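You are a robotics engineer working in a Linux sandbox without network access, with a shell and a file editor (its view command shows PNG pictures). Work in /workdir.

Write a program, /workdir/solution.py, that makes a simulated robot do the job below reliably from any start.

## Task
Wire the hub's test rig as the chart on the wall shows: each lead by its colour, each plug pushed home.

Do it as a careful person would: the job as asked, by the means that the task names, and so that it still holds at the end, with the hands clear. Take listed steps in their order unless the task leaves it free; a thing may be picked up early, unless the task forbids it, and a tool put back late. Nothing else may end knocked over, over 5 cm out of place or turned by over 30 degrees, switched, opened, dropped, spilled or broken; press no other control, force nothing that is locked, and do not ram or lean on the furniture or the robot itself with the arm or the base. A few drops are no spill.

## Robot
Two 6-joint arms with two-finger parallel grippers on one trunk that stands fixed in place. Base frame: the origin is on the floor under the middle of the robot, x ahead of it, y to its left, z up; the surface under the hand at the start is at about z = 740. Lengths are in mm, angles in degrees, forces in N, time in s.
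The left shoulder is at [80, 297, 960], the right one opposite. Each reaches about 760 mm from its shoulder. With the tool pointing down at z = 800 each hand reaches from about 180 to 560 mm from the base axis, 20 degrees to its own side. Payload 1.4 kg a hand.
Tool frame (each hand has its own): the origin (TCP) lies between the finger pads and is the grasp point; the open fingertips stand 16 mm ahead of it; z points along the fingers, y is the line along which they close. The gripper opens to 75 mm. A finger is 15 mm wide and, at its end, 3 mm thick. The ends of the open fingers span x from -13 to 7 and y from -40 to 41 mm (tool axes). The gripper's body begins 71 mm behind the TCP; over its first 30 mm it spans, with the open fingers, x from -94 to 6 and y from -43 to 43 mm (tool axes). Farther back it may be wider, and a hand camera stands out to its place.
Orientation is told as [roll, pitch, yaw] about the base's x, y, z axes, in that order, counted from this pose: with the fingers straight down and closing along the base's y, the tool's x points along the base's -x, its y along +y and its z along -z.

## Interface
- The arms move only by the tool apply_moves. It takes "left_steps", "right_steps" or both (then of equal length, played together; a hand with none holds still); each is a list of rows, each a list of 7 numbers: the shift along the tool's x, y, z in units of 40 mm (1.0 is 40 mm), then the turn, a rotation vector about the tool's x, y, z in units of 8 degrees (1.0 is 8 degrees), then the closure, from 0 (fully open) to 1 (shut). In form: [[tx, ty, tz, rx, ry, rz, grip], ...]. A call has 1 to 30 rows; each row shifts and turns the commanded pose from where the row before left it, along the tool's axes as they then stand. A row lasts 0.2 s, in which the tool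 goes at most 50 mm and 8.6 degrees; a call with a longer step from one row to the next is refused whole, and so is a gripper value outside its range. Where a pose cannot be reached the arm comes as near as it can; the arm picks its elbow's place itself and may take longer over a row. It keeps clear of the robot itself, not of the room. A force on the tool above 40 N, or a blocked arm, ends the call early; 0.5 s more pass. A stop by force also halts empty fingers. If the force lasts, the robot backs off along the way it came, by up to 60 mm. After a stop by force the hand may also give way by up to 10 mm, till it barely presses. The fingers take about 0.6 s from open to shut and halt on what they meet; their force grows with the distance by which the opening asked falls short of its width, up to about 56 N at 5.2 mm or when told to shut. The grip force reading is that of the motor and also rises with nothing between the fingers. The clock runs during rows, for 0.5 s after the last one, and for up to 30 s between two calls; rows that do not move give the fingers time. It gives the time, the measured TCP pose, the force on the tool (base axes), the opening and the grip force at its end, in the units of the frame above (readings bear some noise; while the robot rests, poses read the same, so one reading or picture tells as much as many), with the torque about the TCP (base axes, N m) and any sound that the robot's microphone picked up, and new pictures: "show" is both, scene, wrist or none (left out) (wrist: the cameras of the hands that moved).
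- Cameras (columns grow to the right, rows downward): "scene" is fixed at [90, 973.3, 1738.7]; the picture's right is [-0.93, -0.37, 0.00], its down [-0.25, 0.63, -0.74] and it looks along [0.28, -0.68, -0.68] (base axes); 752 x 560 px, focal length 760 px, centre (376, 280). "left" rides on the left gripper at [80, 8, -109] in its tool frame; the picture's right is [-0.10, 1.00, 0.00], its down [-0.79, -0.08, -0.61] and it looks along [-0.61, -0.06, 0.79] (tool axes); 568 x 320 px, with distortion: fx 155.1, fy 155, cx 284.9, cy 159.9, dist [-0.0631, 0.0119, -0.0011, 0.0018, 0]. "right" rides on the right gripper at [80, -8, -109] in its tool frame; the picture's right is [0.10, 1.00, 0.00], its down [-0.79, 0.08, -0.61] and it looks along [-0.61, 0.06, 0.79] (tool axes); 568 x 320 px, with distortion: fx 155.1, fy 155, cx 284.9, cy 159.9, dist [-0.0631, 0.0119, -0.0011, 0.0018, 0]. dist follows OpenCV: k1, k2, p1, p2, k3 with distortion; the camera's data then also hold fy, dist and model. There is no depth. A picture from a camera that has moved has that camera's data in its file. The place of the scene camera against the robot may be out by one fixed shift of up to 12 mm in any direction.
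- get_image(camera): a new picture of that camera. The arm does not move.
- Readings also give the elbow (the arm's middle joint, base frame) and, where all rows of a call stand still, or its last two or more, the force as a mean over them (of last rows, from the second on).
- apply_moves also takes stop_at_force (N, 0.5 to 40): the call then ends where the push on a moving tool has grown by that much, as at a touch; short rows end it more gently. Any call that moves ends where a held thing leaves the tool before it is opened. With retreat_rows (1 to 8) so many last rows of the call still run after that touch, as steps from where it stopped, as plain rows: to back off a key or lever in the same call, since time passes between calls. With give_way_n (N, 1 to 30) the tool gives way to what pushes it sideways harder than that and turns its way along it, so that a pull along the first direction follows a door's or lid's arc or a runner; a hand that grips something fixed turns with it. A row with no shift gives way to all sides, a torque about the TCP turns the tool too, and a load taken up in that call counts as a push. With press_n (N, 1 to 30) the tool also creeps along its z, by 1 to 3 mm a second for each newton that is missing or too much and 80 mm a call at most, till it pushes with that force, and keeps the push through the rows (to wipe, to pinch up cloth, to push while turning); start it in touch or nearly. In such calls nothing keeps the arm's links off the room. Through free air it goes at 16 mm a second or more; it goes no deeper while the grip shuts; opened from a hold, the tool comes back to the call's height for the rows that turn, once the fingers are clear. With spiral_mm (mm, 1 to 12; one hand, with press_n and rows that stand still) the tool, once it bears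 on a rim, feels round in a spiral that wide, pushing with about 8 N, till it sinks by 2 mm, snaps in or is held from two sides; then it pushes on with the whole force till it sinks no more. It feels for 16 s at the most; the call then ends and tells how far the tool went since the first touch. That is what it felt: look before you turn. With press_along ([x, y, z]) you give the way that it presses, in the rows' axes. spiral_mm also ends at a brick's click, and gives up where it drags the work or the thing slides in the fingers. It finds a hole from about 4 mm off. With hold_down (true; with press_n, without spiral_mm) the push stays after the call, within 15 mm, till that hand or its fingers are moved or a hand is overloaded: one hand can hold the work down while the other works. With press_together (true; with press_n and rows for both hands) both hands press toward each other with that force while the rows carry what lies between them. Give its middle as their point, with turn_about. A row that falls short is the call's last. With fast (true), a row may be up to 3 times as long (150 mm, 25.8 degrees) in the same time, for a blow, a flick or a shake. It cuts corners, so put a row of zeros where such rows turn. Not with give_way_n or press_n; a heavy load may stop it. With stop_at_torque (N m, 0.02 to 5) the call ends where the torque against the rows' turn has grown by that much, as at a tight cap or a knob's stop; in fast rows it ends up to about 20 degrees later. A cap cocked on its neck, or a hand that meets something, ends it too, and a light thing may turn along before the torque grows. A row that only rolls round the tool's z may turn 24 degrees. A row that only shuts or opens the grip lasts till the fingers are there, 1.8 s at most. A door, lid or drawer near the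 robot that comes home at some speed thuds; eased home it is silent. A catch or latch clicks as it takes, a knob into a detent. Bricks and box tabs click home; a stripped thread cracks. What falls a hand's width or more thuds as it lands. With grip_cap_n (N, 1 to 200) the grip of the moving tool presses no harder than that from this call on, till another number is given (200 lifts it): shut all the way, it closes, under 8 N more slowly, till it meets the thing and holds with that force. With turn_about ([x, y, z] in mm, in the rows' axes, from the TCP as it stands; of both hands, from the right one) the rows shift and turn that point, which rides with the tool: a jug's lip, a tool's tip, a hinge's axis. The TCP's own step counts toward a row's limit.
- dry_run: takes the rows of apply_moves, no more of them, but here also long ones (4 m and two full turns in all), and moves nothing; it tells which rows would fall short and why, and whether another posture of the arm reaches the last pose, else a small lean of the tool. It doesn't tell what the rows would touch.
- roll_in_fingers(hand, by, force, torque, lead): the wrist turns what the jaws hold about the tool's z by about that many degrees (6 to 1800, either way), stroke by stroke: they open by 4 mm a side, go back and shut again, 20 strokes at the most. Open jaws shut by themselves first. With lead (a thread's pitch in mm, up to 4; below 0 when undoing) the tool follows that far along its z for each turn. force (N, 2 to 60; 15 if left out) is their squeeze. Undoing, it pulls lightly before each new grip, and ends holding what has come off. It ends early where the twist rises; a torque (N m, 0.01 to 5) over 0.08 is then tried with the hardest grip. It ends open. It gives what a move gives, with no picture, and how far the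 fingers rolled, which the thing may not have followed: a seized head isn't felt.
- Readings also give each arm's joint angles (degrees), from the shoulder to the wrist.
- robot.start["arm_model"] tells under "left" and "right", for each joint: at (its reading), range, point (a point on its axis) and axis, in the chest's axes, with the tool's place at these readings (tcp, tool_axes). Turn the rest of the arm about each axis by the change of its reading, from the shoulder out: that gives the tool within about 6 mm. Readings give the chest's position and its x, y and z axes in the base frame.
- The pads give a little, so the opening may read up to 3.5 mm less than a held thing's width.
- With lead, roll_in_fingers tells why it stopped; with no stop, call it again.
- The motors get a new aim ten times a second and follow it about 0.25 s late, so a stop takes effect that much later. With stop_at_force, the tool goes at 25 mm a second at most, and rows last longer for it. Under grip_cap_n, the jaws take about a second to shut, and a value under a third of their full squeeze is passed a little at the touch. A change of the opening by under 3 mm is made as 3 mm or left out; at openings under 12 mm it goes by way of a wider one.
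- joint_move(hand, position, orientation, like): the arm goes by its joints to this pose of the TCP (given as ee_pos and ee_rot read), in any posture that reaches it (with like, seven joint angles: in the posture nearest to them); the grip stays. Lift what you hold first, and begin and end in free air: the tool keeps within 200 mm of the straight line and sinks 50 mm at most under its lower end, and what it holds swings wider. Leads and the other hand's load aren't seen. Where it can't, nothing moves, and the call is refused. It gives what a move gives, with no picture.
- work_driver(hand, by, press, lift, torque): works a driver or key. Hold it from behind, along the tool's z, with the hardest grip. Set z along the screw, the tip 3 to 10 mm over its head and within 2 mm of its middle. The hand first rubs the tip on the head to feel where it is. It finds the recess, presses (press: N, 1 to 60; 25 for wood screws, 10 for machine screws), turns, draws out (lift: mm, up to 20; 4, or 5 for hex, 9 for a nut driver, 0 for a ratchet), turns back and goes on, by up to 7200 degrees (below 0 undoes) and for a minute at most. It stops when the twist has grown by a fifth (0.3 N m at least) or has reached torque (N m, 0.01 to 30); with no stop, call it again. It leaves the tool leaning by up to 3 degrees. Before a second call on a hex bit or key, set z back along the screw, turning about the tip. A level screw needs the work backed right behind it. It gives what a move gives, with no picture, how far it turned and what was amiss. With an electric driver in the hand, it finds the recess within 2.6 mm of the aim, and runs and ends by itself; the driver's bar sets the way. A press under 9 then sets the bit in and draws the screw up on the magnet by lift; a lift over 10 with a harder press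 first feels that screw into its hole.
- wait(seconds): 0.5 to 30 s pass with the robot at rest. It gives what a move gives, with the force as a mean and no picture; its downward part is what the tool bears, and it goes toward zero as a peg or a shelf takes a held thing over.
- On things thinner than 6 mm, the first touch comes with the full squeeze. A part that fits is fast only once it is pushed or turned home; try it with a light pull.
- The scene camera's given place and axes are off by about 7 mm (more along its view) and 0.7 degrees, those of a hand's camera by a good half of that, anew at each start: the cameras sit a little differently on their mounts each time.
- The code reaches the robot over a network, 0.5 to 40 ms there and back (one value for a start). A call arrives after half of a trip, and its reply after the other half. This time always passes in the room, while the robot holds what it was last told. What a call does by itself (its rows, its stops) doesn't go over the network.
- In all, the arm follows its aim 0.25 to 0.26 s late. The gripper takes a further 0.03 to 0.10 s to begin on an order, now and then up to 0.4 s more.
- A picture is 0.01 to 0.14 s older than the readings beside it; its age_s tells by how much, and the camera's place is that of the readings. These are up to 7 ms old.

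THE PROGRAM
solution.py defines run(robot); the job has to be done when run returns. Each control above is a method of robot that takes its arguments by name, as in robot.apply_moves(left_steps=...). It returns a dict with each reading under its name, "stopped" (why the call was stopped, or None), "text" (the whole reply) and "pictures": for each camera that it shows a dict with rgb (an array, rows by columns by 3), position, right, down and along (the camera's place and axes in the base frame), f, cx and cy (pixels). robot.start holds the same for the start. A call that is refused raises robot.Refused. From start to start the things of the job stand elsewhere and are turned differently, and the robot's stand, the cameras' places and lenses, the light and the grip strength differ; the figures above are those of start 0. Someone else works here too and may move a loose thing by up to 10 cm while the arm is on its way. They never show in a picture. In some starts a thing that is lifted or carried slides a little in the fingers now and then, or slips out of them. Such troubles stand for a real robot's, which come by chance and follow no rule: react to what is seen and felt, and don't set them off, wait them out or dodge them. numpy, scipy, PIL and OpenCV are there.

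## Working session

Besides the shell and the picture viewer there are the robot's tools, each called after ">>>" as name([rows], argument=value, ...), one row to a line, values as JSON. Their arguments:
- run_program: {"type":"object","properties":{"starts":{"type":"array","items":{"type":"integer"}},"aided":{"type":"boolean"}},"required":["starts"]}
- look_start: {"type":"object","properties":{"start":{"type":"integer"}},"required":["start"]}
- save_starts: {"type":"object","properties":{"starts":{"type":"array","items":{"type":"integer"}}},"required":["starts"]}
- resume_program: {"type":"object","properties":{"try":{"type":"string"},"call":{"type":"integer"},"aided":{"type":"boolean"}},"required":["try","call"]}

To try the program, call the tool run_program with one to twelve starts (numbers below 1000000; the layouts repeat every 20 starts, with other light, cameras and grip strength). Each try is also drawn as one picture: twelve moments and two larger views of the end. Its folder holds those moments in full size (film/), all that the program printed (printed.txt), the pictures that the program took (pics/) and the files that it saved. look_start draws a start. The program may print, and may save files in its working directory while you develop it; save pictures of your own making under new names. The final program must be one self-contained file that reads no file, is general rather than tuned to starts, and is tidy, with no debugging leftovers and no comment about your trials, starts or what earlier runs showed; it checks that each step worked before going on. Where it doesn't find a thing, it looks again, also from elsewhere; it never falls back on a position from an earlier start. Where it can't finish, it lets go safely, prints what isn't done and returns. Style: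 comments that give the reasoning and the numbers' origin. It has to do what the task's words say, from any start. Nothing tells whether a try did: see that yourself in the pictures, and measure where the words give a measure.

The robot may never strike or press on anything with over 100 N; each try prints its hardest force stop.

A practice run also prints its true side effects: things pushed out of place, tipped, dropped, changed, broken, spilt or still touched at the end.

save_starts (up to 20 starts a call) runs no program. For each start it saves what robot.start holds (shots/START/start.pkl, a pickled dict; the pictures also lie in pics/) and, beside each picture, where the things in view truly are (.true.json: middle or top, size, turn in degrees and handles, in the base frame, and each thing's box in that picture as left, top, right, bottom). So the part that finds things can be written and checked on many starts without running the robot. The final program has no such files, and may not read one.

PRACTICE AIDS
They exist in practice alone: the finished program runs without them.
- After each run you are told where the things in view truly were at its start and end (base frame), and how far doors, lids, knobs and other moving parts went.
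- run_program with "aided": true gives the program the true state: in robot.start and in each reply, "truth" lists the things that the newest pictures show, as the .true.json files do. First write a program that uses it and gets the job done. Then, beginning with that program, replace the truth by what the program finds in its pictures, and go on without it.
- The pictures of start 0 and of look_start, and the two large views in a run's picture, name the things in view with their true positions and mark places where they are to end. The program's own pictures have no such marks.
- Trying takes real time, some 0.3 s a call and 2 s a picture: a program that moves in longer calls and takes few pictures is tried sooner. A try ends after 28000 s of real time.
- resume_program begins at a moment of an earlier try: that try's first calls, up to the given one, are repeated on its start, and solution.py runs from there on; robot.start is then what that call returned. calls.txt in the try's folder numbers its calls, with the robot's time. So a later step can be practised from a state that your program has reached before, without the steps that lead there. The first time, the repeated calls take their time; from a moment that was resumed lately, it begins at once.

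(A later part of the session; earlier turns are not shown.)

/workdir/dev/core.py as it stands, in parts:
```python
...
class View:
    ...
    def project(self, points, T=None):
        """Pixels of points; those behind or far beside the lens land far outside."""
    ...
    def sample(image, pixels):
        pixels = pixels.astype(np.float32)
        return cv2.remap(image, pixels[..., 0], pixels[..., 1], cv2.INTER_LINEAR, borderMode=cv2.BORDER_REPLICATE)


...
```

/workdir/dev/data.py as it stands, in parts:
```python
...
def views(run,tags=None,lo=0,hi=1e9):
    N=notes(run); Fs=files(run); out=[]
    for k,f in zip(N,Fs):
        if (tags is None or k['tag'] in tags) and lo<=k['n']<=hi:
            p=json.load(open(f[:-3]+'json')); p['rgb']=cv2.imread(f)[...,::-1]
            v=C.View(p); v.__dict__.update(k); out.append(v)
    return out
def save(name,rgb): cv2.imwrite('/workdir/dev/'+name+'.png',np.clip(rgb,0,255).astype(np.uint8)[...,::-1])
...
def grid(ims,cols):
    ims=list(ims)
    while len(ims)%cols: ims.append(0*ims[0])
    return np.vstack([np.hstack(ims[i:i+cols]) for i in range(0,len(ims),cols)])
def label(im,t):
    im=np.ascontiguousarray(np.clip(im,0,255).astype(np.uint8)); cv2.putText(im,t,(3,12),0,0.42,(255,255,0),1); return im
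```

>>> run_program(starts=[233,238,247,269,200,201,202,204,210,211,215,219])

```text
start 233: the program ran to its end; ended at 43 s after 41 calls; force stops 0; side effects: none; picture: runs/029_start233/film.png
truly, at the start (base frame, mm): black test lead middle [311.0, 242.0, 746.0]; black round plug middle [346.0, 325.0, 745.0], turned 160.0 degrees; black round plug middle [386.0, 300.0, 745.0], turned 125.0 degrees; orange test lead middle [339.0, 246.0, 753.0]; orange network plug middle [432.0, 252.0, 747.0], turned -102.0 degrees; orange network plug middle [432.0, 217.0, 747.0], turned -25.0 degrees; grey test lead middle [313.0, 176.0, 743.0]; grey wide plug middle [420.0, 151.0, 744.0], turned -113.0 degrees; grey narrow plug middle [405.0, 115.0, 743.0], turned -114.0 degrees; white test lead middle [300.0, 22.0, 742.0]; white round plug middle [394.0, 40.0, 745.0], turned -91.0 degrees; white round plug middle [393.0, 0.0, 745.0], turned -91.0 degrees; green test lead middle [381.0, -99.0, 742.0]; green wide plug middle [469.0, -32.0, 744.0], turned -61.0 degrees; green narrow plug middle [486.0, -68.0, 743.0], turned -64.0 degrees; red test lead middle [379.0, -135.0, 743.0]
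truly, at the end (base frame, mm): black test lead middle [311.0, 242.0, 746.0]; orange test lead middle [339.0, 246.0, 753.0]; orange network plug middle [432.0, 252.0, 747.0], turned -102.0 degrees; orange network plug middle [432.0, 217.0, 747.0], turned -25.0 degrees; grey test lead middle [313.0, 176.0, 743.0]; grey wide plug middle [420.0, 151.0, 744.0], turned -113.0 degrees; grey narrow plug middle [405.0, 115.0, 743.0], turned -114.0 degrees; white test lead middle [300.0, 22.0, 742.0]; white round plug middle [393.0, 0.0, 745.0], turned -91.0 degrees; green test lead middle [381.0, -99.0, 742.0]; green wide plug middle [469.0, -32.0, 744.0], turned -61.0 degrees; green narrow plug middle [486.0, -68.0, 743.0], turned -64.0 degrees; red test lead middle [379.0, -135.0, 743.0]; red wide plug middle [491.0, -128.0, 744.0], turned -97.0 degrees; red narrow plug middle [483.0, -167.0, 743.0], turned -97.0 degrees; purple test lead middle [370.0, -223.0, 742.0]

start 238: the program ran to its end; ended at 44 s after 41 calls; force stops 0; side effects: none; picture: runs/029_start238/film.png
truly, at the start (base frame, mm): black test lead middle [358.0, 403.0, 742.0]; black round plug middle [447.0, 439.0, 745.0], turned -80.0 degrees; black round plug middle [454.0, 400.0, 745.0], turned -80.0 degrees; orange test lead middle [358.0, 266.0, 742.0]; orange network plug middle [437.0, 324.0, 746.0], turned -66.0 degrees; orange network plug middle [453.0, 287.0, 746.0], turned -66.0 degrees; grey test lead middle [288.0, 177.0, 742.0]; grey wide plug middle [389.0, 223.0, 744.0], turned -76.0 degrees; grey narrow plug middle [397.0, 184.0, 743.0], turned -76.0 degrees; white test lead middle [394.0, 102.0, 743.0]; white round plug middle [469.0, 162.0,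 745.0], turned -63.0 degrees; white round plug middle [488.0, 127.0, 745.0], turned -64.0 degrees; green test lead middle [326.0, 105.0, 746.0]; green wide plug middle [430.0, 68.0, 745.0], turned -117.0 degrees; green narrow plug middle [405.0, 28.0, 743.0], turned -125.0 degrees; red test lead middle [345.0, -105.0, 742.0]
truly, at the end (base frame, mm): black test lead middle [358.0, 403.0, 742.0]; black round plug middle [447.0, 439.0, 745.0], turned -80.0 degrees; black round plug middle [454.0, 400.0, 745.0], turned -80.0 degrees; orange test lead middle [358.0, 266.0, 742.0]; orange network plug middle [437.0, 324.0, 746.0], turned -66.0 degrees; orange network plug middle [453.0, 287.0, 746.0], turned -66.0 degrees; grey test lead middle [288.0, 177.0, 742.0]; grey wide plug middle [389.0, 223.0, 744.0], turned -76.0 degrees; white test lead middle [394.0, 102.0, 743.0]; green test lead middle [326.0, 105.0, 746.0]; green wide plug middle [430.0, 68.0, 745.0], turned -117.0 degrees; green narrow plug middle [405.0, 28.0, 743.0], turned -125.0 degrees; red test lead middle [345.0, -105.0, 742.0]; red wide plug middle [434.0, -42.0, 744.0], turned -69.0 degrees; red narrow plug middle [454.0, -79.0, 743.0], turned -65.0 degrees; purple test lead middle [255.0, -116.0, 744.0]

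start 247: the program ran to its end; ended at 41 s after 42 calls; force stops 0; side effects: none; picture: runs/029_start247/film.png
truly, at the start (base frame, mm): black test lead middle [291.0, 172.0, 743.0]; black round plug middle [364.0, 233.0, 745.0], turned -62.0 degrees; black round plug middle [384.0, 199.0, 745.0], turned -62.0 degrees; orange test lead middle [287.0, 135.0, 743.0]; orange network plug middle [388.0, 132.0, 746.0], turned -98.0 degrees; orange network plug middle [370.0, 95.0, 746.0], turned -101.0 degrees; grey test lead middle [318.0, 0.0, 745.0]; grey wide plug middle [417.0, 43.0, 744.0], turned -81.0 degrees; grey narrow plug middle [429.0, 5.0, 744.0], turned -80.0 degrees; white test lead middle [327.0, -18.0, 743.0]; white round plug middle [417.0, -45.0, 745.0], turned -119.0 degrees; white round plug middle [403.0, -79.0, 745.0], turned -116.0 degrees; green test lead middle [315.0, -133.0, 742.0]; green wide plug middle [425.0, -125.0, 744.0], turned -97.0 degrees; green narrow plug middle [419.0, -165.0, 743.0], turned -97.0 degrees; red test lead middle [390.0, -209.0, 742.0]
truly, at the end (base frame, mm): orange test lead middle [287.0, 135.0, 743.0]; orange network plug middle [370.0, 95.0, 746.0], turned -101.0 degrees; grey test lead middle [318.0, 0.0, 745.0]; grey wide plug middle [417.0, 43.0, 744.0], turned -81.0 degrees; grey narrow plug middle [429.0, 5.0, 744.0], turned -80.0 degrees; white test lead middle [327.0, -18.0, 743.0]; white round plug middle [417.0, -45.0, 745.0], turned -119.0 degrees; white round plug middle [403.0, -79.0, 745.0], turned -116.0 degrees; green test lead middle [315.0, -133.0, 742.0]; green wide plug middle [425.0, -125.0, 744.0], turned -97.0 degrees; green narrow plug middle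 [419.0, -165.0, 743.0], turned -97.0 degrees; red test lead middle [390.0, -209.0, 742.0]; red wide plug middle [499.0, -231.0, 744.0], turned -111.0 degrees; red narrow plug middle [483.0, -267.0, 743.0], turned -111.0 degrees; purple test lead middle [293.0, -378.0, 743.0]; purple wide plug middle [390.0, -322.0, 744.0], turned -71.0 degrees

start 269: the program ran to its end; ended at 42 s after 42 calls; force stops 0; side effects: none; picture: runs/029_start269/film.png
truly, at the start (base frame, mm): black test lead middle [360.0, 204.0, 742.0]; black round plug middle [423.0, 276.0, 745.0], turned -54.0 degrees; black round plug middle [447.0, 243.0, 745.0], turned -54.0 degrees; orange test lead middle [318.0, 98.0, 743.0]; orange network plug middle [399.0, 153.0, 746.0], turned -69.0 degrees; orange network plug middle [414.0, 117.0, 746.0], turned -67.0 degrees; grey test lead middle [344.0, 70.0, 743.0]; grey wide plug middle [455.0, 79.0, 744.0], turned -91.0 degrees; grey narrow plug middle [447.0, 40.0, 743.0], turned -94.0 degrees; white test lead middle [330.0, -46.0, 744.0]; white round plug middle [419.0, -8.0, 745.0], turned -75.0 degrees; white round plug middle [425.0, -50.0, 746.0], turned -87.0 degrees; green test lead middle [381.0, -77.0, 742.0]; green wide plug middle [491.0, -95.0, 744.0], turned -110.0 degrees; green narrow plug middle [475.0, -132.0, 743.0], turned -110.0 degrees; red test lead middle [347.0, -205.0, 742.0]
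truly, at the end (base frame, mm): black test lead middle [360.0, 204.0, 742.0]; black round plug middle [423.0, 276.0, 745.0], turned -54.0 degrees; black round plug middle [447.0, 243.0, 745.0], turned -54.0 degrees; orange test lead middle [318.0, 98.0, 743.0]; orange network plug middle [399.0, 153.0, 746.0], turned -69.0 degrees; orange network plug middle [414.0, 117.0, 746.0], turned -67.0 degrees; grey test lead middle [344.0, 70.0, 743.0]; grey wide plug middle [455.0, 79.0, 744.0], turned -91.0 degrees; grey narrow plug middle [447.0, 40.0, 743.0], turned -94.0 degrees; white test lead middle [330.0, -46.0, 744.0]; white round plug middle [419.0, -8.0, 745.0], turned -75.0 degrees; white round plug middle [425.0, -50.0, 746.0], turned -87.0 degrees; green test lead middle [381.0, -77.0, 742.0]; green wide plug middle [491.0, -95.0, 744.0], turned -110.0 degrees; green narrow plug middle [475.0, -132.0, 743.0], turned -110.0 degrees; red test lead middle [347.0, -205.0, 742.0]

start 200: the program ran to its end; ended at 43 s after 41 calls; force stops 0; side effects: none; picture: runs/029_start200/film.png
truly, at the start (base frame, mm): black test lead middle [289.0, 411.0, 743.0]; black round plug middle [388.0, 429.0, 745.0], turned -90.0 degrees; black round plug middle [377.0, 388.0, 745.0], turned -89.0 degrees; orange test lead middle [282.0, 359.0, 744.0]; orange network plug middle [377.0, 343.0, 746.0], turned -110.0 degrees; orange network plug middle [363.0, 305.0, 746.0], turned -113.0 degrees; grey test lead middle [278.0, 231.0, 742.0]; grey wide plug middle [388.0, 227.0, 744.0], turned -103.0 degrees; grey narrow plug middle [378.0, 188.0, 743.0], turned -103.0 degrees; white test lead middle [353.0, 138.0, 742.0]; white round plug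 middle [448.0, 129.0, 745.0], turned -107.0 degrees; white round plug middle [437.0, 91.0, 745.0], turned -107.0 degrees; green test lead middle [252.0, 79.0, 742.0]; green wide plug middle [362.0, 73.0, 744.0], turned -103.0 degrees; green narrow plug middle [352.0, 35.0, 743.0], turned -103.0 degrees; red test lead middle [314.0, -99.0, 743.0]
truly, at the end (base frame, mm): black test lead middle [289.0, 411.0, 743.0]; black round plug middle [388.0, 429.0, 745.0], turned -90.0 degrees; black round plug middle [377.0, 388.0, 745.0], turned -89.0 degrees; orange test lead middle [282.0, 359.0, 744.0]; orange network plug middle [377.0, 343.0, 746.0], turned -110.0 degrees; orange network plug middle [363.0, 305.0, 746.0], turned -113.0 degrees; grey test lead middle [278.0, 231.0, 742.0]; grey wide plug middle [388.0, 227.0, 744.0], turned -103.0 degrees; grey narrow plug middle [378.0, 188.0, 743.0], turned -103.0 degrees; white test lead middle [353.0, 138.0, 742.0]; green test lead middle [252.0, 79.0, 742.0]; green wide plug middle [362.0, 73.0, 744.0], turned -103.0 degrees; green narrow plug middle [352.0, 35.0, 743.0], turned -103.0 degrees; red test lead middle [314.0, -99.0, 743.0]; red wide plug middle [410.0, -44.0, 744.0], turned -68.0 degrees; red narrow plug middle [421.0, -81.0, 743.0], turned -78.0 degrees

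start 201: the program ran to its end; ended at 42 s after 41 calls; force stops 0; side effects: none; picture: runs/029_start201/film.png
truly, at the start (base frame, mm): black test lead middle [274.0, 283.0, 742.0]; black round plug middle [370.0, 273.0, 745.0], turned -108.0 degrees; black round plug middle [358.0, 235.0, 745.0], turned -108.0 degrees; orange test lead middle [297.0, 204.0, 742.0]; orange network plug middle [384.0, 162.0, 746.0], turned -128.0 degrees; orange network plug middle [360.0, 130.0, 746.0], turned -128.0 degrees; grey test lead middle [384.0, 30.0, 742.0]; grey wide plug middle [473.0, 94.0, 744.0], turned -65.0 degrees; grey narrow plug middle [491.0, 58.0, 743.0], turned -66.0 degrees; white test lead middle [360.0, -29.0, 744.0]; white round plug middle [455.0, -26.0, 745.0], turned -97.0 degrees; white round plug middle [451.0, -61.0, 745.0], turned -103.0 degrees; green test lead middle [318.0, -121.0, 742.0]; green wide plug middle [427.0, -100.0, 744.0], turned -84.0 degrees; green narrow plug middle [425.0, -139.0, 743.0], turned -89.0 degrees; red test lead middle [334.0, -180.0, 742.0]
truly, at the end (base frame, mm): black test lead middle [274.0, 283.0, 742.0]; black round plug middle [370.0, 273.0, 745.0], turned -108.0 degrees; black round plug middle [358.0, 235.0, 745.0], turned -108.0 degrees; orange network plug middle [384.0, 162.0, 746.0], turned -128.0 degrees; grey test lead middle [384.0, 30.0, 742.0]; grey wide plug middle [473.0, 94.0, 744.0], turned -65.0 degrees; white test lead middle [360.0, -29.0, 744.0]; white round plug middle [455.0, -26.0, 745.0], turned -97.0 degrees; white round plug middle [451.0, -61.0, 745.0], turned -103.0 degrees; green test lead middle [318.0, -121.0, 742.0]; green wide plug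 middle [427.0, -100.0, 744.0], turned -84.0 degrees; green narrow plug middle [425.0, -139.0, 743.0], turned -89.0 degrees; red test lead middle [334.0, -180.0, 742.0]; red wide plug middle [444.0, -185.0, 744.0], turned -96.0 degrees; red narrow plug middle [435.0, -221.0, 743.0], turned -104.0 degrees; purple test lead middle [349.0, -262.0, 742.0]

start 202: the program ran to its end; ended at 42 s after 41 calls; force stops 0; side effects: none; picture: runs/029_start202/film.png
truly, at the start (base frame, mm): black test lead middle [264.0, 164.0, 742.0]; black round plug middle [342.0, 221.0, 745.0], turned -66.0 degrees; black round plug middle [358.0, 185.0, 745.0], turned -66.0 degrees; orange test lead middle [363.0, 92.0, 742.0]; orange network plug middle [446.0, 144.0, 746.0], turned -70.0 degrees; orange network plug middle [460.0, 106.0, 746.0], turned -70.0 degrees; grey test lead middle [306.0, 20.0, 743.0]; grey wide plug middle [414.0, 41.0, 744.0], turned -89.0 degrees; grey narrow plug middle [413.0, 1.0, 744.0], turned -90.0 degrees; white test lead middle [384.0, 5.0, 742.0]; white round plug middle [480.0, 7.0, 745.0], turned -101.0 degrees; white round plug middle [473.0, -32.0, 745.0], turned -101.0 degrees; green test lead middle [359.0, -171.0, 742.0]; green wide plug middle [462.0, -125.0, 744.0], turned -75.0 degrees; green narrow plug middle [466.0, -166.0, 743.0], turned -74.0 degrees; red test lead middle [306.0, -232.0, 742.0]
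truly, at the end (base frame, mm): black test lead middle [264.0, 164.0, 742.0]; black round plug middle [342.0, 221.0, 745.0], turned -66.0 degrees; black round plug middle [358.0, 185.0, 745.0], turned -66.0 degrees; orange test lead middle [363.0, 92.0, 742.0]; orange network plug middle [446.0, 144.0, 746.0], turned -70.0 degrees; orange network plug middle [460.0, 106.0, 746.0], turned -70.0 degrees; grey test lead middle [306.0, 20.0, 743.0]; grey wide plug middle [414.0, 41.0, 744.0], turned -89.0 degrees; grey narrow plug middle [413.0, 1.0, 744.0], turned -90.0 degrees; white test lead middle [384.0, 5.0, 742.0]; white round plug middle [480.0, 7.0, 745.0], turned -101.0 degrees; white round plug middle [473.0, -32.0, 745.0], turned -101.0 degrees; green test lead middle [359.0, -171.0, 742.0]; green wide plug middle [462.0, -125.0, 744.0], turned -75.0 degrees; green narrow plug middle [466.0, -166.0, 743.0], turned -74.0 degrees; red test lead middle [306.0, -232.0, 742.0]

start 204: the program ran to its end; ended at 42 s after 41 calls; force stops 0; side effects: none; picture: runs/029_start204/film.png
truly, at the start (base frame, mm): black test lead middle [325.0, 337.0, 742.0]; black round plug middle [418.0, 360.0, 745.0], turned -88.0 degrees; black round plug middle [419.0, 320.0, 745.0], turned -88.0 degrees; orange test lead middle [273.0, 168.0, 744.0]; orange network plug middle [354.0, 223.0, 746.0], turned -65.0 degrees; orange network plug middle [369.0, 186.0, 746.0], turned -68.0 degrees; grey test lead middle [318.0, 139.0, 742.0]; grey wide plug middle [428.0, 136.0, 744.0], turned -102.0 degrees; grey narrow plug middle [418.0, 97.0, 743.0], turned -101.0 degrees; white test lead middle [336.0, 40.0, 742.0]; white round plug middle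 [432.0, 50.0, 745.0], turned -96.0 degrees; white round plug middle [427.0, 11.0, 745.0], turned -96.0 degrees; green test lead middle [332.0, -56.0, 742.0]; green wide plug middle [440.0, -31.0, 744.0], turned -88.0 degrees; green narrow plug middle [440.0, -71.0, 743.0], turned -88.0 degrees; red test lead middle [386.0, -162.0, 742.0]
truly, at the end (base frame, mm): black test lead middle [325.0, 337.0, 742.0]; black round plug middle [418.0, 360.0, 745.0], turned -88.0 degrees; black round plug middle [419.0, 320.0, 745.0], turned -88.0 degrees; orange test lead middle [273.0, 168.0, 744.0]; orange network plug middle [354.0, 223.0, 746.0], turned -65.0 degrees; grey test lead middle [318.0, 139.0, 742.0]; grey wide plug middle [428.0, 136.0, 744.0], turned -102.0 degrees; grey narrow plug middle [418.0, 97.0, 743.0], turned -101.0 degrees; white test lead middle [336.0, 40.0, 742.0]; white round plug middle [432.0, 50.0, 745.0], turned -96.0 degrees; white round plug middle [427.0, 11.0, 745.0], turned -96.0 degrees; green test lead middle [332.0, -56.0, 742.0]; green wide plug middle [440.0, -31.0, 744.0], turned -88.0 degrees; green narrow plug middle [440.0, -71.0, 743.0], turned -88.0 degrees; red test lead middle [386.0, -162.0, 742.0]; red wide plug middle [496.0, -147.0, 744.0], turned -93.0 degrees

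start 210: the program ran to its end; ended at 42 s after 41 calls; force stops 0; side effects: none; picture: runs/029_start210/film.png
truly, at the start (base frame, mm): black test lead middle [228.0, 408.0, 742.0]; black round plug middle [316.0, 368.0, 745.0], turned -127.0 degrees; black round plug middle [292.0, 336.0, 745.0], turned -127.0 degrees; orange test lead middle [233.0, 243.0, 742.0]; orange network plug middle [324.0, 277.0, 746.0], turned -81.0 degrees; orange network plug middle [330.0, 238.0, 746.0], turned -81.0 degrees; grey test lead middle [266.0, 177.0, 742.0]; grey wide plug middle [375.0, 195.0, 744.0], turned -91.0 degrees; grey narrow plug middle [373.0, 155.0, 743.0], turned -91.0 degrees; white test lead middle [258.0, 85.0, 742.0]; white round plug middle [354.0, 91.0, 745.0], turned -99.0 degrees; white round plug middle [348.0, 51.0, 745.0], turned -99.0 degrees; green test lead middle [249.0, -18.0, 743.0]; green wide plug middle [358.0, -1.0, 744.0], turned -83.0 degrees; green narrow plug middle [356.0, -33.0, 743.0], turned -91.0 degrees; red test lead middle [272.0, -73.0, 742.0]
truly, at the end (base frame, mm): black test lead middle [228.0, 408.0, 742.0]; black round plug middle [316.0, 368.0, 745.0], turned -127.0 degrees; black round plug middle [292.0, 336.0, 745.0], turned -127.0 degrees; orange test lead middle [233.0, 243.0, 742.0]; orange network plug middle [324.0, 277.0, 746.0], turned -81.0 degrees; orange network plug middle [330.0, 238.0, 746.0], turned -81.0 degrees; grey test lead middle [266.0, 177.0, 742.0]; grey wide plug middle [375.0, 195.0, 744.0], turned -91.0 degrees; grey narrow plug middle [373.0, 155.0, 743.0], turned -91.0 degrees; white test lead middle [258.0, 85.0, 742.0]; white round plug middle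 [354.0, 91.0, 745.0], turned -99.0 degrees; white round plug middle [348.0, 51.0, 745.0], turned -99.0 degrees; green test lead middle [249.0, -18.0, 743.0]; green wide plug middle [358.0, -1.0, 744.0], turned -83.0 degrees; green narrow plug middle [356.0, -33.0, 743.0], turned -91.0 degrees; red test lead middle [272.0, -73.0, 742.0]

start 211: the program ran to its end; ended at 42 s after 42 calls; force stops 0; side effects: none; picture: runs/029_start211/film.png
truly, at the start (base frame, mm): black test lead middle [293.0, 185.0, 744.0]; black round plug middle [360.0, 253.0, 745.0], turned 141.0 degrees; black round plug middle [367.0, 235.0, 746.0], turned 117.0 degrees; orange test lead middle [271.0, 156.0, 743.0]; orange network plug middle [357.0, 184.0, 746.0], turned -89.0 degrees; orange network plug middle [373.0, 156.0, 746.0], turned -84.0 degrees; grey test lead middle [297.0, 80.0, 742.0]; grey wide plug middle [404.0, 106.0, 744.0], turned -87.0 degrees; grey narrow plug middle [405.0, 66.0, 743.0], turned -87.0 degrees; white test lead middle [322.0, 9.0, 742.0]; white round plug middle [418.0, 9.0, 745.0], turned -102.0 degrees; white round plug middle [409.0, -30.0, 745.0], turned -102.0 degrees; green test lead middle [250.0, -135.0, 743.0]; green wide plug middle [344.0, -77.0, 744.0], turned -69.0 degrees; green narrow plug middle [357.0, -114.0, 743.0], turned -69.0 degrees; red test lead middle [261.0, -150.0, 744.0]
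truly, at the end (base frame, mm): black test lead middle [293.0, 185.0, 744.0]; black round plug middle [360.0, 253.0, 745.0], turned 141.0 degrees; black round plug middle [367.0, 235.0, 746.0], turned 117.0 degrees; orange test lead middle [271.0, 156.0, 743.0]; orange network plug middle [357.0, 184.0, 746.0], turned -89.0 degrees; orange network plug middle [373.0, 156.0, 746.0], turned -84.0 degrees; grey test lead middle [297.0, 80.0, 742.0]; grey wide plug middle [404.0, 106.0, 744.0], turned -87.0 degrees; grey narrow plug middle [405.0, 66.0, 743.0], turned -87.0 degrees; white test lead middle [322.0, 9.0, 742.0]; white round plug middle [418.0, 9.0, 745.0], turned -102.0 degrees; white round plug middle [409.0, -30.0, 745.0], turned -102.0 degrees; green test lead middle [250.0, -135.0, 743.0]; green wide plug middle [344.0, -77.0, 744.0], turned -69.0 degrees; green narrow plug middle [357.0, -114.0, 743.0], turned -69.0 degrees; red test lead middle [261.0, -150.0, 744.0]

start 215: the program ran to its end; ended at 42 s after 41 calls; force stops 0; side effects: none; picture: runs/029_start215/film.png
truly, at the start (base frame, mm): black test lead middle [343.0, 422.0, 742.0]; black round plug middle [430.0, 381.0, 745.0], turned -128.0 degrees; black round plug middle [405.0, 350.0, 745.0], turned -128.0 degrees; orange test lead middle [236.0, 310.0, 742.0]; orange network plug middle [328.0, 277.0, 746.0], turned -122.0 degrees; orange network plug middle [306.0, 243.0, 746.0], turned -122.0 degrees; grey test lead middle [269.0, 197.0, 742.0]; grey wide plug middle [379.0, 206.0, 744.0], turned -96.0 degrees; grey narrow plug middle [373.0, 166.0, 743.0], turned -98.0 degrees; white test lead middle [349.0, 128.0, 742.0]; white round plug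 middle [441.0, 99.0, 745.0], turned -120.0 degrees; white round plug middle [420.0, 65.0, 745.0], turned -120.0 degrees; green test lead middle [267.0, 46.0, 742.0]; green wide plug middle [372.0, 12.0, 744.0], turned -118.0 degrees; green narrow plug middle [352.0, -23.0, 743.0], turned -118.0 degrees; red test lead middle [332.0, -64.0, 742.0]
truly, at the end (base frame, mm): green test lead middle [267.0, 46.0, 742.0]; red test lead middle [332.0, -64.0, 742.0]; red wide plug middle [439.0, -91.0, 744.0], turned -115.0 degrees; red narrow plug middle [421.0, -127.0, 743.0], turned -115.0 degrees; purple test lead middle [244.0, -217.0, 742.0]; purple wide plug middle [336.0, -155.0, 744.0], turned -65.0 degrees; purple narrow plug middle [350.0, -192.0, 743.0], turned -68.0 degrees; blue test lead middle [277.0, -285.0, 743.0]; blue wide plug middle [388.0, -287.0, 744.0], turned -102.0 degrees; blue narrow plug middle [378.0, -325.0, 743.0], turned -104.0 degrees; yellow towel middle [262.0, -719.0, 762.0], its own corners [[313.0, -608.0, 747.0], [217.0, -620.0, 741.0], [200.0, -677.0, 749.0], [340.0, -811.0, 741.0]], 20% lying open

start 219: the program ran to its end; ended at 43 s after 41 calls; force stops 0; side effects: none; picture: runs/029_start219/film.png
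truly, at the start (base frame, mm): black test lead middle [404.0, 271.0, 743.0]; black round plug middle [482.0, 326.0, 745.0], turned -67.0 degrees; black round plug middle [498.0, 289.0, 745.0], turned -66.0 degrees; orange test lead middle [369.0, 249.0, 743.0]; orange network plug middle [465.0, 232.0, 746.0], turned -115.0 degrees; orange network plug middle [449.0, 194.0, 746.0], turned -110.0 degrees; grey test lead middle [279.0, 67.0, 742.0]; grey wide plug middle [370.0, 130.0, 744.0], turned -66.0 degrees; grey narrow plug middle [385.0, 92.0, 743.0], turned -66.0 degrees; white test lead middle [410.0, 90.0, 742.0]; white round plug middle [495.0, 130.0, 745.0], turned -111.0 degrees; white round plug middle [481.0, 93.0, 745.0], turned -111.0 degrees; green test lead middle [304.0, -97.0, 742.0]; green wide plug middle [392.0, -31.0, 744.0], turned -63.0 degrees; green narrow plug middle [409.0, -67.0, 743.0], turned -64.0 degrees; red test lead middle [373.0, -80.0, 744.0]
truly, at the end (base frame, mm): black test lead middle [404.0, 271.0, 743.0]; black round plug middle [482.0, 326.0, 745.0], turned -67.0 degrees; orange test lead middle [369.0, 249.0, 743.0]; grey test lead middle [279.0, 67.0, 742.0]; grey wide plug middle [370.0, 130.0, 744.0], turned -66.0 degrees; white test lead middle [410.0, 90.0, 742.0]; green test lead middle [304.0, -97.0, 742.0]; green wide plug middle [392.0, -31.0, 744.0], turned -63.0 degrees; green narrow plug middle [409.0, -67.0, 743.0], turned -64.0 degrees; red test lead middle [373.0, -80.0, 744.0]; red wide plug middle [481.0, -68.0, 744.0], turned -93.0 degrees; red narrow plug middle [477.0, -108.0, 743.0], turned -93.0 degrees; purple test lead middle [387.0, -160.0, 742.0]; purple wide plug middle [490.0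, -199.0, 744.0], turned -121.0 degrees; purple narrow plug middle [468.0, -232.0, 743.0], turned -121.0 degrees; blue test lead middle [348.0, -383.0, 742.0]
```

```bash
cd /workdir && for r in runs/029_*; do echo "== $r"; grep -E "FIND|RIG|FIXED|halt|Trace" $r/out.txt | cut -c1-150 | awk '{printf "%s | ", $0} END {print ""}' | sed 's/FIND //g; s/True True/ok/g'; done; grep CHART runs/029_start233/out.txt
```

```text
== runs/029_start200
2 right (340 180 920) ok 32 [492.01 433.03 786.32] | 4 right (400 0 960) ok 32 [493.75 432.04 789.19] | 6 right (360 60 930) ok 32 [494.12 431.08 789.35] | 9 left (340 180 920) ok 29 [501.41 439.16 786.04] | 11 left (400 0 960) ok 32 [501.96 439.59 789.4 ] | 13 left (360 60 930) ok 32 [503.87 440.69 789.53] | 15 RIG left (360 60 930) 32 [502.   440.48 787.4 ] | 21 FIXED (ok True) [498.55 433.03 784.9 ] | 34 FIXED (ok True) [502.12 433.73 787.89] | 
== runs/029_start201
2 right (340 180 920) ok 30 [540.43 289.51 790.09] | 4 right (400 0 960) ok 32 [538.89 292.22 791.61] | 6 right (360 60 930) ok 31 [540.27 291.06 791.71] | 9 left (340 180 920) ok 32 [550.8  292.58 785.14] | 11 left (400 0 960) ok 32 [550.99 292.35 788.07] | 13 left (360 60 930) ok 32 [551.73 293.92 786.61] | 15 RIG left (360 60 930) 32 [551.94 292.69 787.4 ] | 21 FIXED (ok True) [549.59 285.7  782.67] | 34 FIXED (ok True) [533.54 279.43 788.18] | 
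== runs/029_start202
2 right (340 180 920) ok 30 [547.21 227.27 791.21] | 4 right (400 0 960) ok 32 [549.18 225.53 792.04] | 6 right (360 60 930) ok 32 [549.69 224.97 792.15] | 9 left (340 180 920) ok 20 [536.9  240.03 786.66] | 11 left (400 0 960) ok 30 [537.9  242.29 787.76] | 13 left (360 60 930) ok 28 [539.51 242.69 788.72] | 15 RIG left (360 60 930) 26 [538.23 241.55 787.4 ] | 21 FIXED (ok True) [547.87 240.08 789.51] | 34 FIXED (ok True) [551.37 240.6  789.71] | 
== runs/029_start204
2 right (340 180 920) ok 9 [529.28 350.48 789.03] | 4 right (400 0 960) ok 32 [528.14 355.1  789.93] | 6 right (360 60 930) ok 32 [529.5  353.14 790.23] | 9 left (340 180 920) ok 28 [548.54 332.49 788.37] | 11 left (400 0 960) ok 32 [548.89 333.07 788.09] | 13 left (360 60 930) ok 30 [549.28 333.6  787.08] | 15 RIG left (360 60 930) 30 [548.61 333.12 787.4 ] | 21 FIXED (ok True) [551.97 337.25 787.63] | 34 FIXED (ok True) [531.51 332.68 789.58] | 
== runs/029_start210
2 right (340 180 920) ok 32 [492.33 390.54 790.13] | 4 right (400 0 960) ok 11 [489.71 395.2  791.47] | 6 right (360 60 930) ok 32 [492.12 392.05 791.33] | 9 left (340 180 920) ok 28 [485.82 381.6  795.06] | 11 left (400 0 960) ok 32 [483.44 379.63 795.25] | 13 left (360 60 930) ok 31 [484.66 380.19 794.99] | 15 RIG left (360 60 930) 31 [483.05 378.88 787.4 ] | 21 FIXED (ok True) [483.56 389.81 791.24] | 34 FIXED (ok True) [486.64 384.12 787.88] | 
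== runs/029_start211
2 right (340 180 920) ok 30 [482.31 298.91 794.04] | 3 halt right (right hand out of reach, approached as far as the arm can: row 4 (row 4: the arm would meet the other arm; short by 22.0 mm and 0.0 degr | 5 right (400 0 960) False True 32 [480.97 301.4  794.25] | 7 right (360 60 930) ok 32 [480.19 302.47 795.01] | 10 left (340 180 920) ok 31 [492.47 283.49 788.95] | 12 left (400 0 960) ok 11 [491.21 280.18 790.09] | 14 left (360 60 930) ok 32 [492.02 281.34 790.01] | 16 RIG left (360 60 930) 32 [491.21 280.93 787.4 ] | 22 FIXED (ok True) [482.21 280.87 786.88] | 35 FIXED (ok True) [478.01 285.84 790.03] | 
== runs/029_start215
2 right (340 180 920) ok 30 [488.98 393.93 791.82] | 4 right (400 0 960) ok 12 [487.16 396.59 791.34] | 6 right (360 60 930) ok 31 [488.25 399.43 792.35] | 9 left (340 180 920) ok 28 [498.1  374.69 794.29] | 11 left (400 0 960) ok 32 [495.41 372.1  793.77] | 13 left (360 60 930) ok 32 [497.58 374.26 794.34] | 15 RIG left (360 60 930) 32 [495.95 374.21 787.4 ] | 21 FIXED (ok True) [491.17 382.12 790.22] | 34 FIXED (ok True) [484.78 386.42 786.86] | 
== runs/029_start219
2 right (340 180 920) ok 31 [541.81 334.61 788.05] | 4 right (400 0 960) ok 32 [542.51 332.59 787.9 ] | 6 right (360 60 930) ok 32 [544.24 332.13 788.57] | 9 left (340 180 920) ok 29 [538.98 338.3  789.87] | 11 left (400 0 960) ok 32 [537.04 335.16 793.29] | 13 left (360 60 930) ok 31 [538.7  335.62 792.59] | 15 RIG left (360 60 930) 31 [538.72 335.62 787.4 ] | 21 FIXED (ok True) [530.97 335.01 786.47] | 34 FIXED (ok True) [550.33 339.45 788.52] | 
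== runs/029_start233
2 right (340 180 920) ok 23 [545.82 333.25 790.25] | 4 right (400 0 960) ok 31 [546.18 333.68 792.18] | 6 right (360 60 930) ok 27 [546.48 333.05 791.54] | 9 left (340 180 920) ok 30 [538.68 334.58 786.69] | 11 left (400 0 960) ok 32 [539.61 334.67 789.01] | 13 left (360 60 930) ok 32 [540.99 335.96 788.65] | 15 RIG left (360 60 930) 32 [539.83 334.41 787.4 ] | 21 FIXED (ok True) [547.2  331.06 788.84] | 34 FIXED (ok True) [543.22 333.16 788.1 ] | 
== runs/029_start238
2 right (340 180 920) ok 18 [551.19 441.17 784.72] | 4 right (400 0 960) ok 26 [550.5  441.38 787.04] | 6 right (360 60 930) ok 21 [553.61 440.6  789.54] | 9 left (340 180 920) ok 31 [549.88 437.62 794.72] | 11 left (400 0 960) ok 32 [547.55 437.77 794.26] | 13 left (360 60 930) ok 32 [549.91 438.28 795.02] | 15 RIG left (360 60 930) 32 [549.48 437.85 787.4 ] | 21 FIXED (ok True) [544.81 438.96 789.71] | 34 FIXED (ok True) [546.79 436.71 786.81] | 
== runs/029_start247
2 right (340 180 920) ok 30 [546.36 235.85 789.48] | 3 halt right (right hand out of reach, approached as far as the arm can: row 4 (row 4: the arm would meet the other arm; short by 35.0 mm and 0.0 degr | 5 right (400 0 960) False True 32 [546.78 234.95 789.56] | 7 right (360 60 930) ok 32 [545.86 235.41 788.99] | 10 left (340 180 920) ok 20 [540.17 232.62 790.12] | 12 left (400 0 960) ok 27 [539.55 230.63 792.95] | 14 left (360 60 930) ok 23 [541.27 232.16 794.27] | 16 RIG left (360 60 930) 24 [540.18 230.78 787.4 ] | 22 FIXED (ok True) [538.63 240.68 790.7 ] | 35 FIXED (ok True) [549.35 230.87 787.49] | 
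== runs/029_start269
2 right (340 180 920) ok 18 [547.13 285.44 788.01] | 3 halt right (right hand out of reach, approached as far as the arm can: row 4 (row 4: the arm would meet the other arm; short by 31.0 mm and 0.0 degr | 5 right (400 0 960) False True 27 [548.58 284.6  790.81] | 7 right (360 60 930) ok 23 [547.2  285.09 787.76] | 10 left (340 180 920) ok 28 [536.59 276.06 785.95] | 12 left (400 0 960) ok 32 [534.36 274.43 786.97] | 14 left (360 60 930) ok 32 [537.2  275.5  787.99] | 16 RIG left (360 60 930) 32 [536.1  276.02 787.4 ] | 22 FIXED (ok True) [541.79 281.62 790.09] | 35 FIXED (ok True) [550.82 289.38 789.94] | 
23 CHART left ([-106.35 -327.19  250.57]) (False)
25 CHART left ([ -59.67 -322.53  307.54]) (False)
27 CHART left ([   1.78 -321.47  309.75]) (False)
36 CHART right ([-104.33 -325.22  249.28]) (False)
38 CHART right ([ -62.65 -326.05  306.05]) (False)
40 CHART right ([  -4.29 -328.65  310.32]) (False)
```

```bash
cd /workdir/dev && cat > t.py <<'EOF'
from data import *
V=views('029_start233',['find','chart'])
ims=[label(v.rgb[::-1,::-1],f'{v.tag} {v.side}') for v in V if 1]
save('a',grid(ims[:6]+ims[7:13],3))
EOF
python3 t.py
```

```text
(no output)
```

View /workdir/dev/a.png

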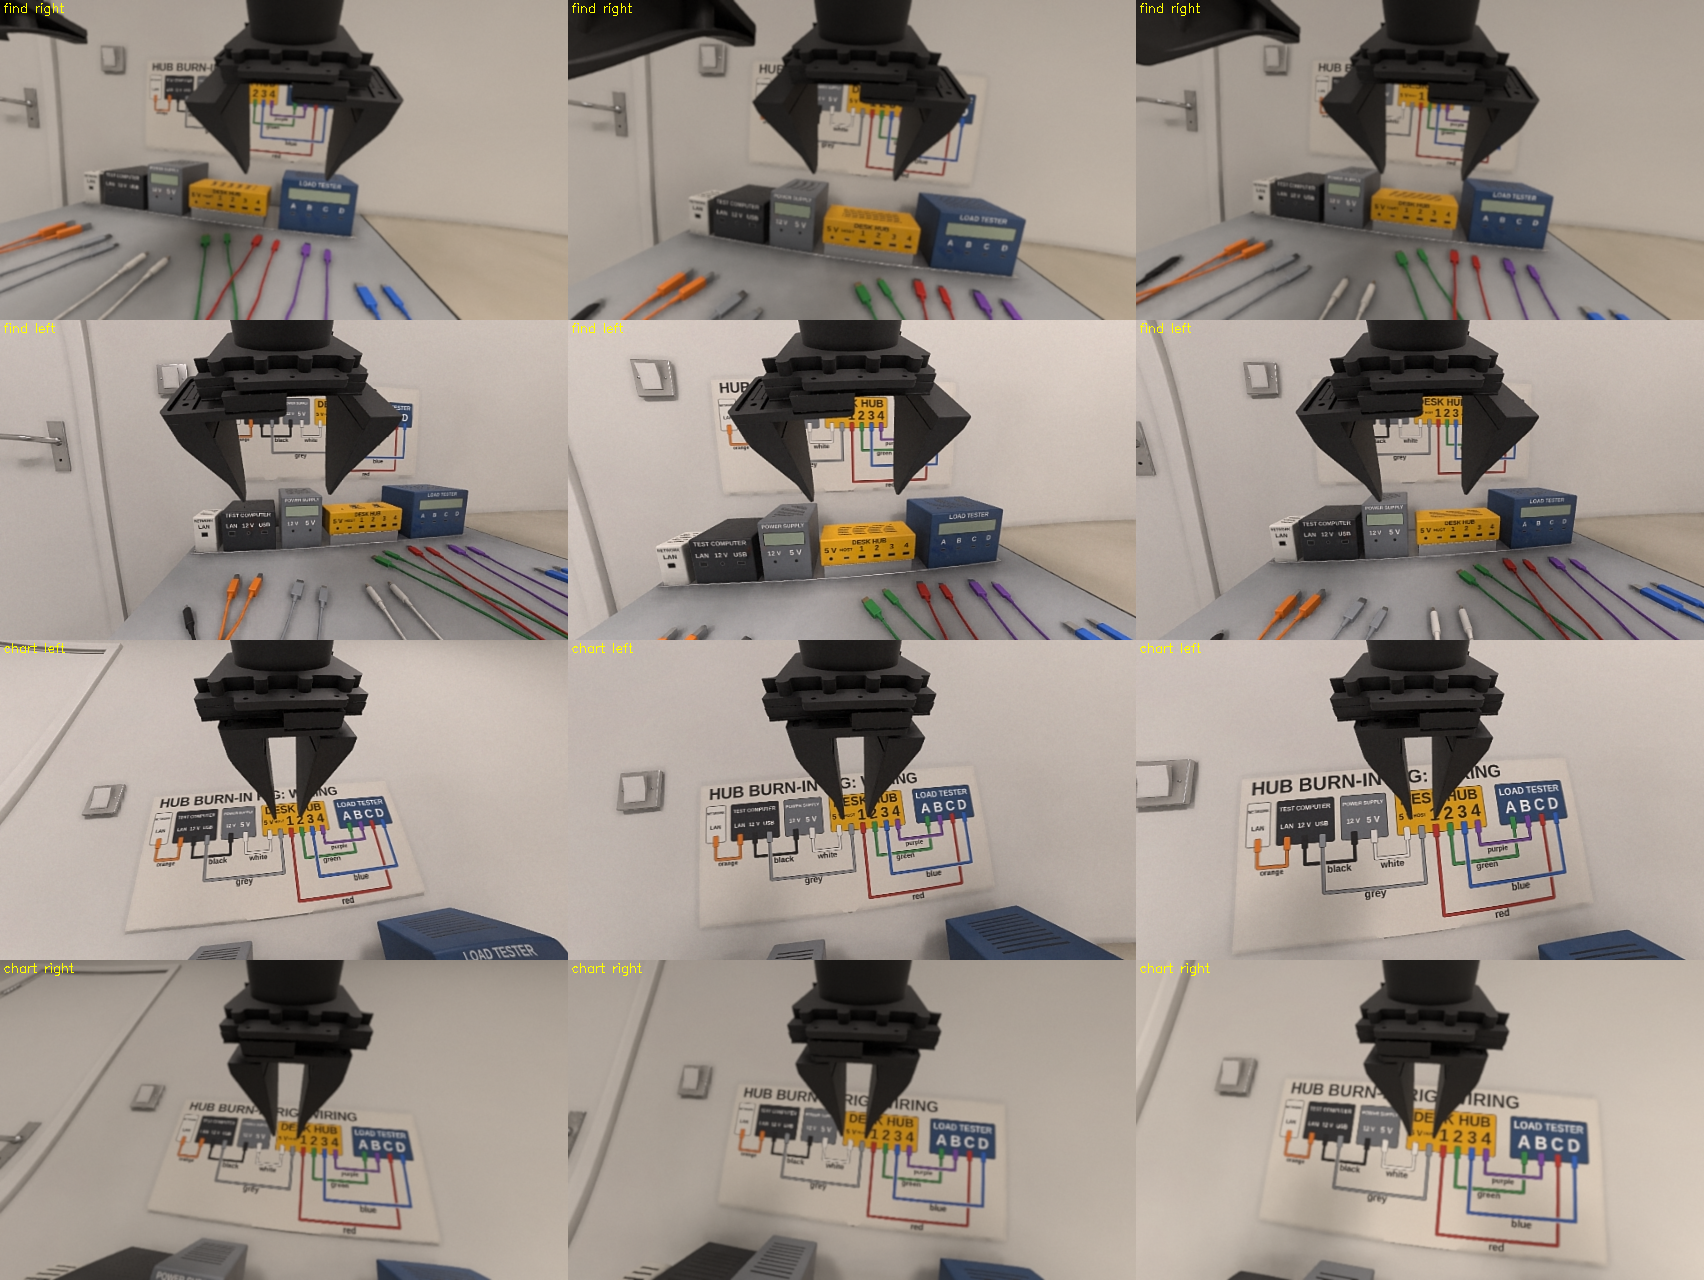

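```bash
cd /workdir/dev && cat > t.py <<'EOF'
from data import *
import glob
S,Z=np.meshgrid(np.arange(-20,680,1.),np.arange(340,210,-1.))
ims=[]
ST=(39.5, 93, 125, 157, 214, 249, 308, 335, 361.5, 388, 415, 441.5, 513.5, 545.5, 577.5, 609.5)
for r in sorted(glob.glob('/workdir/runs/029_*')):
    V=views(os.path.basename(r),['chart'])
    for v in (V[2],V[5]):
        im=v.sample(v.rgb,v.project(np.stack([0*S+155,-S,Z],-1))).copy()
        for s in ST: cv2.circle(im,(int(s+20),340-270),1,(0,255,255),-1)
        ims.append(label(im,r[-3:]+v.side))
save('a',cv2.resize(grid(ims,2),None,fx=1.1,fy=1.0))
EOF
python3 t.py
```

```text
(no output)
```

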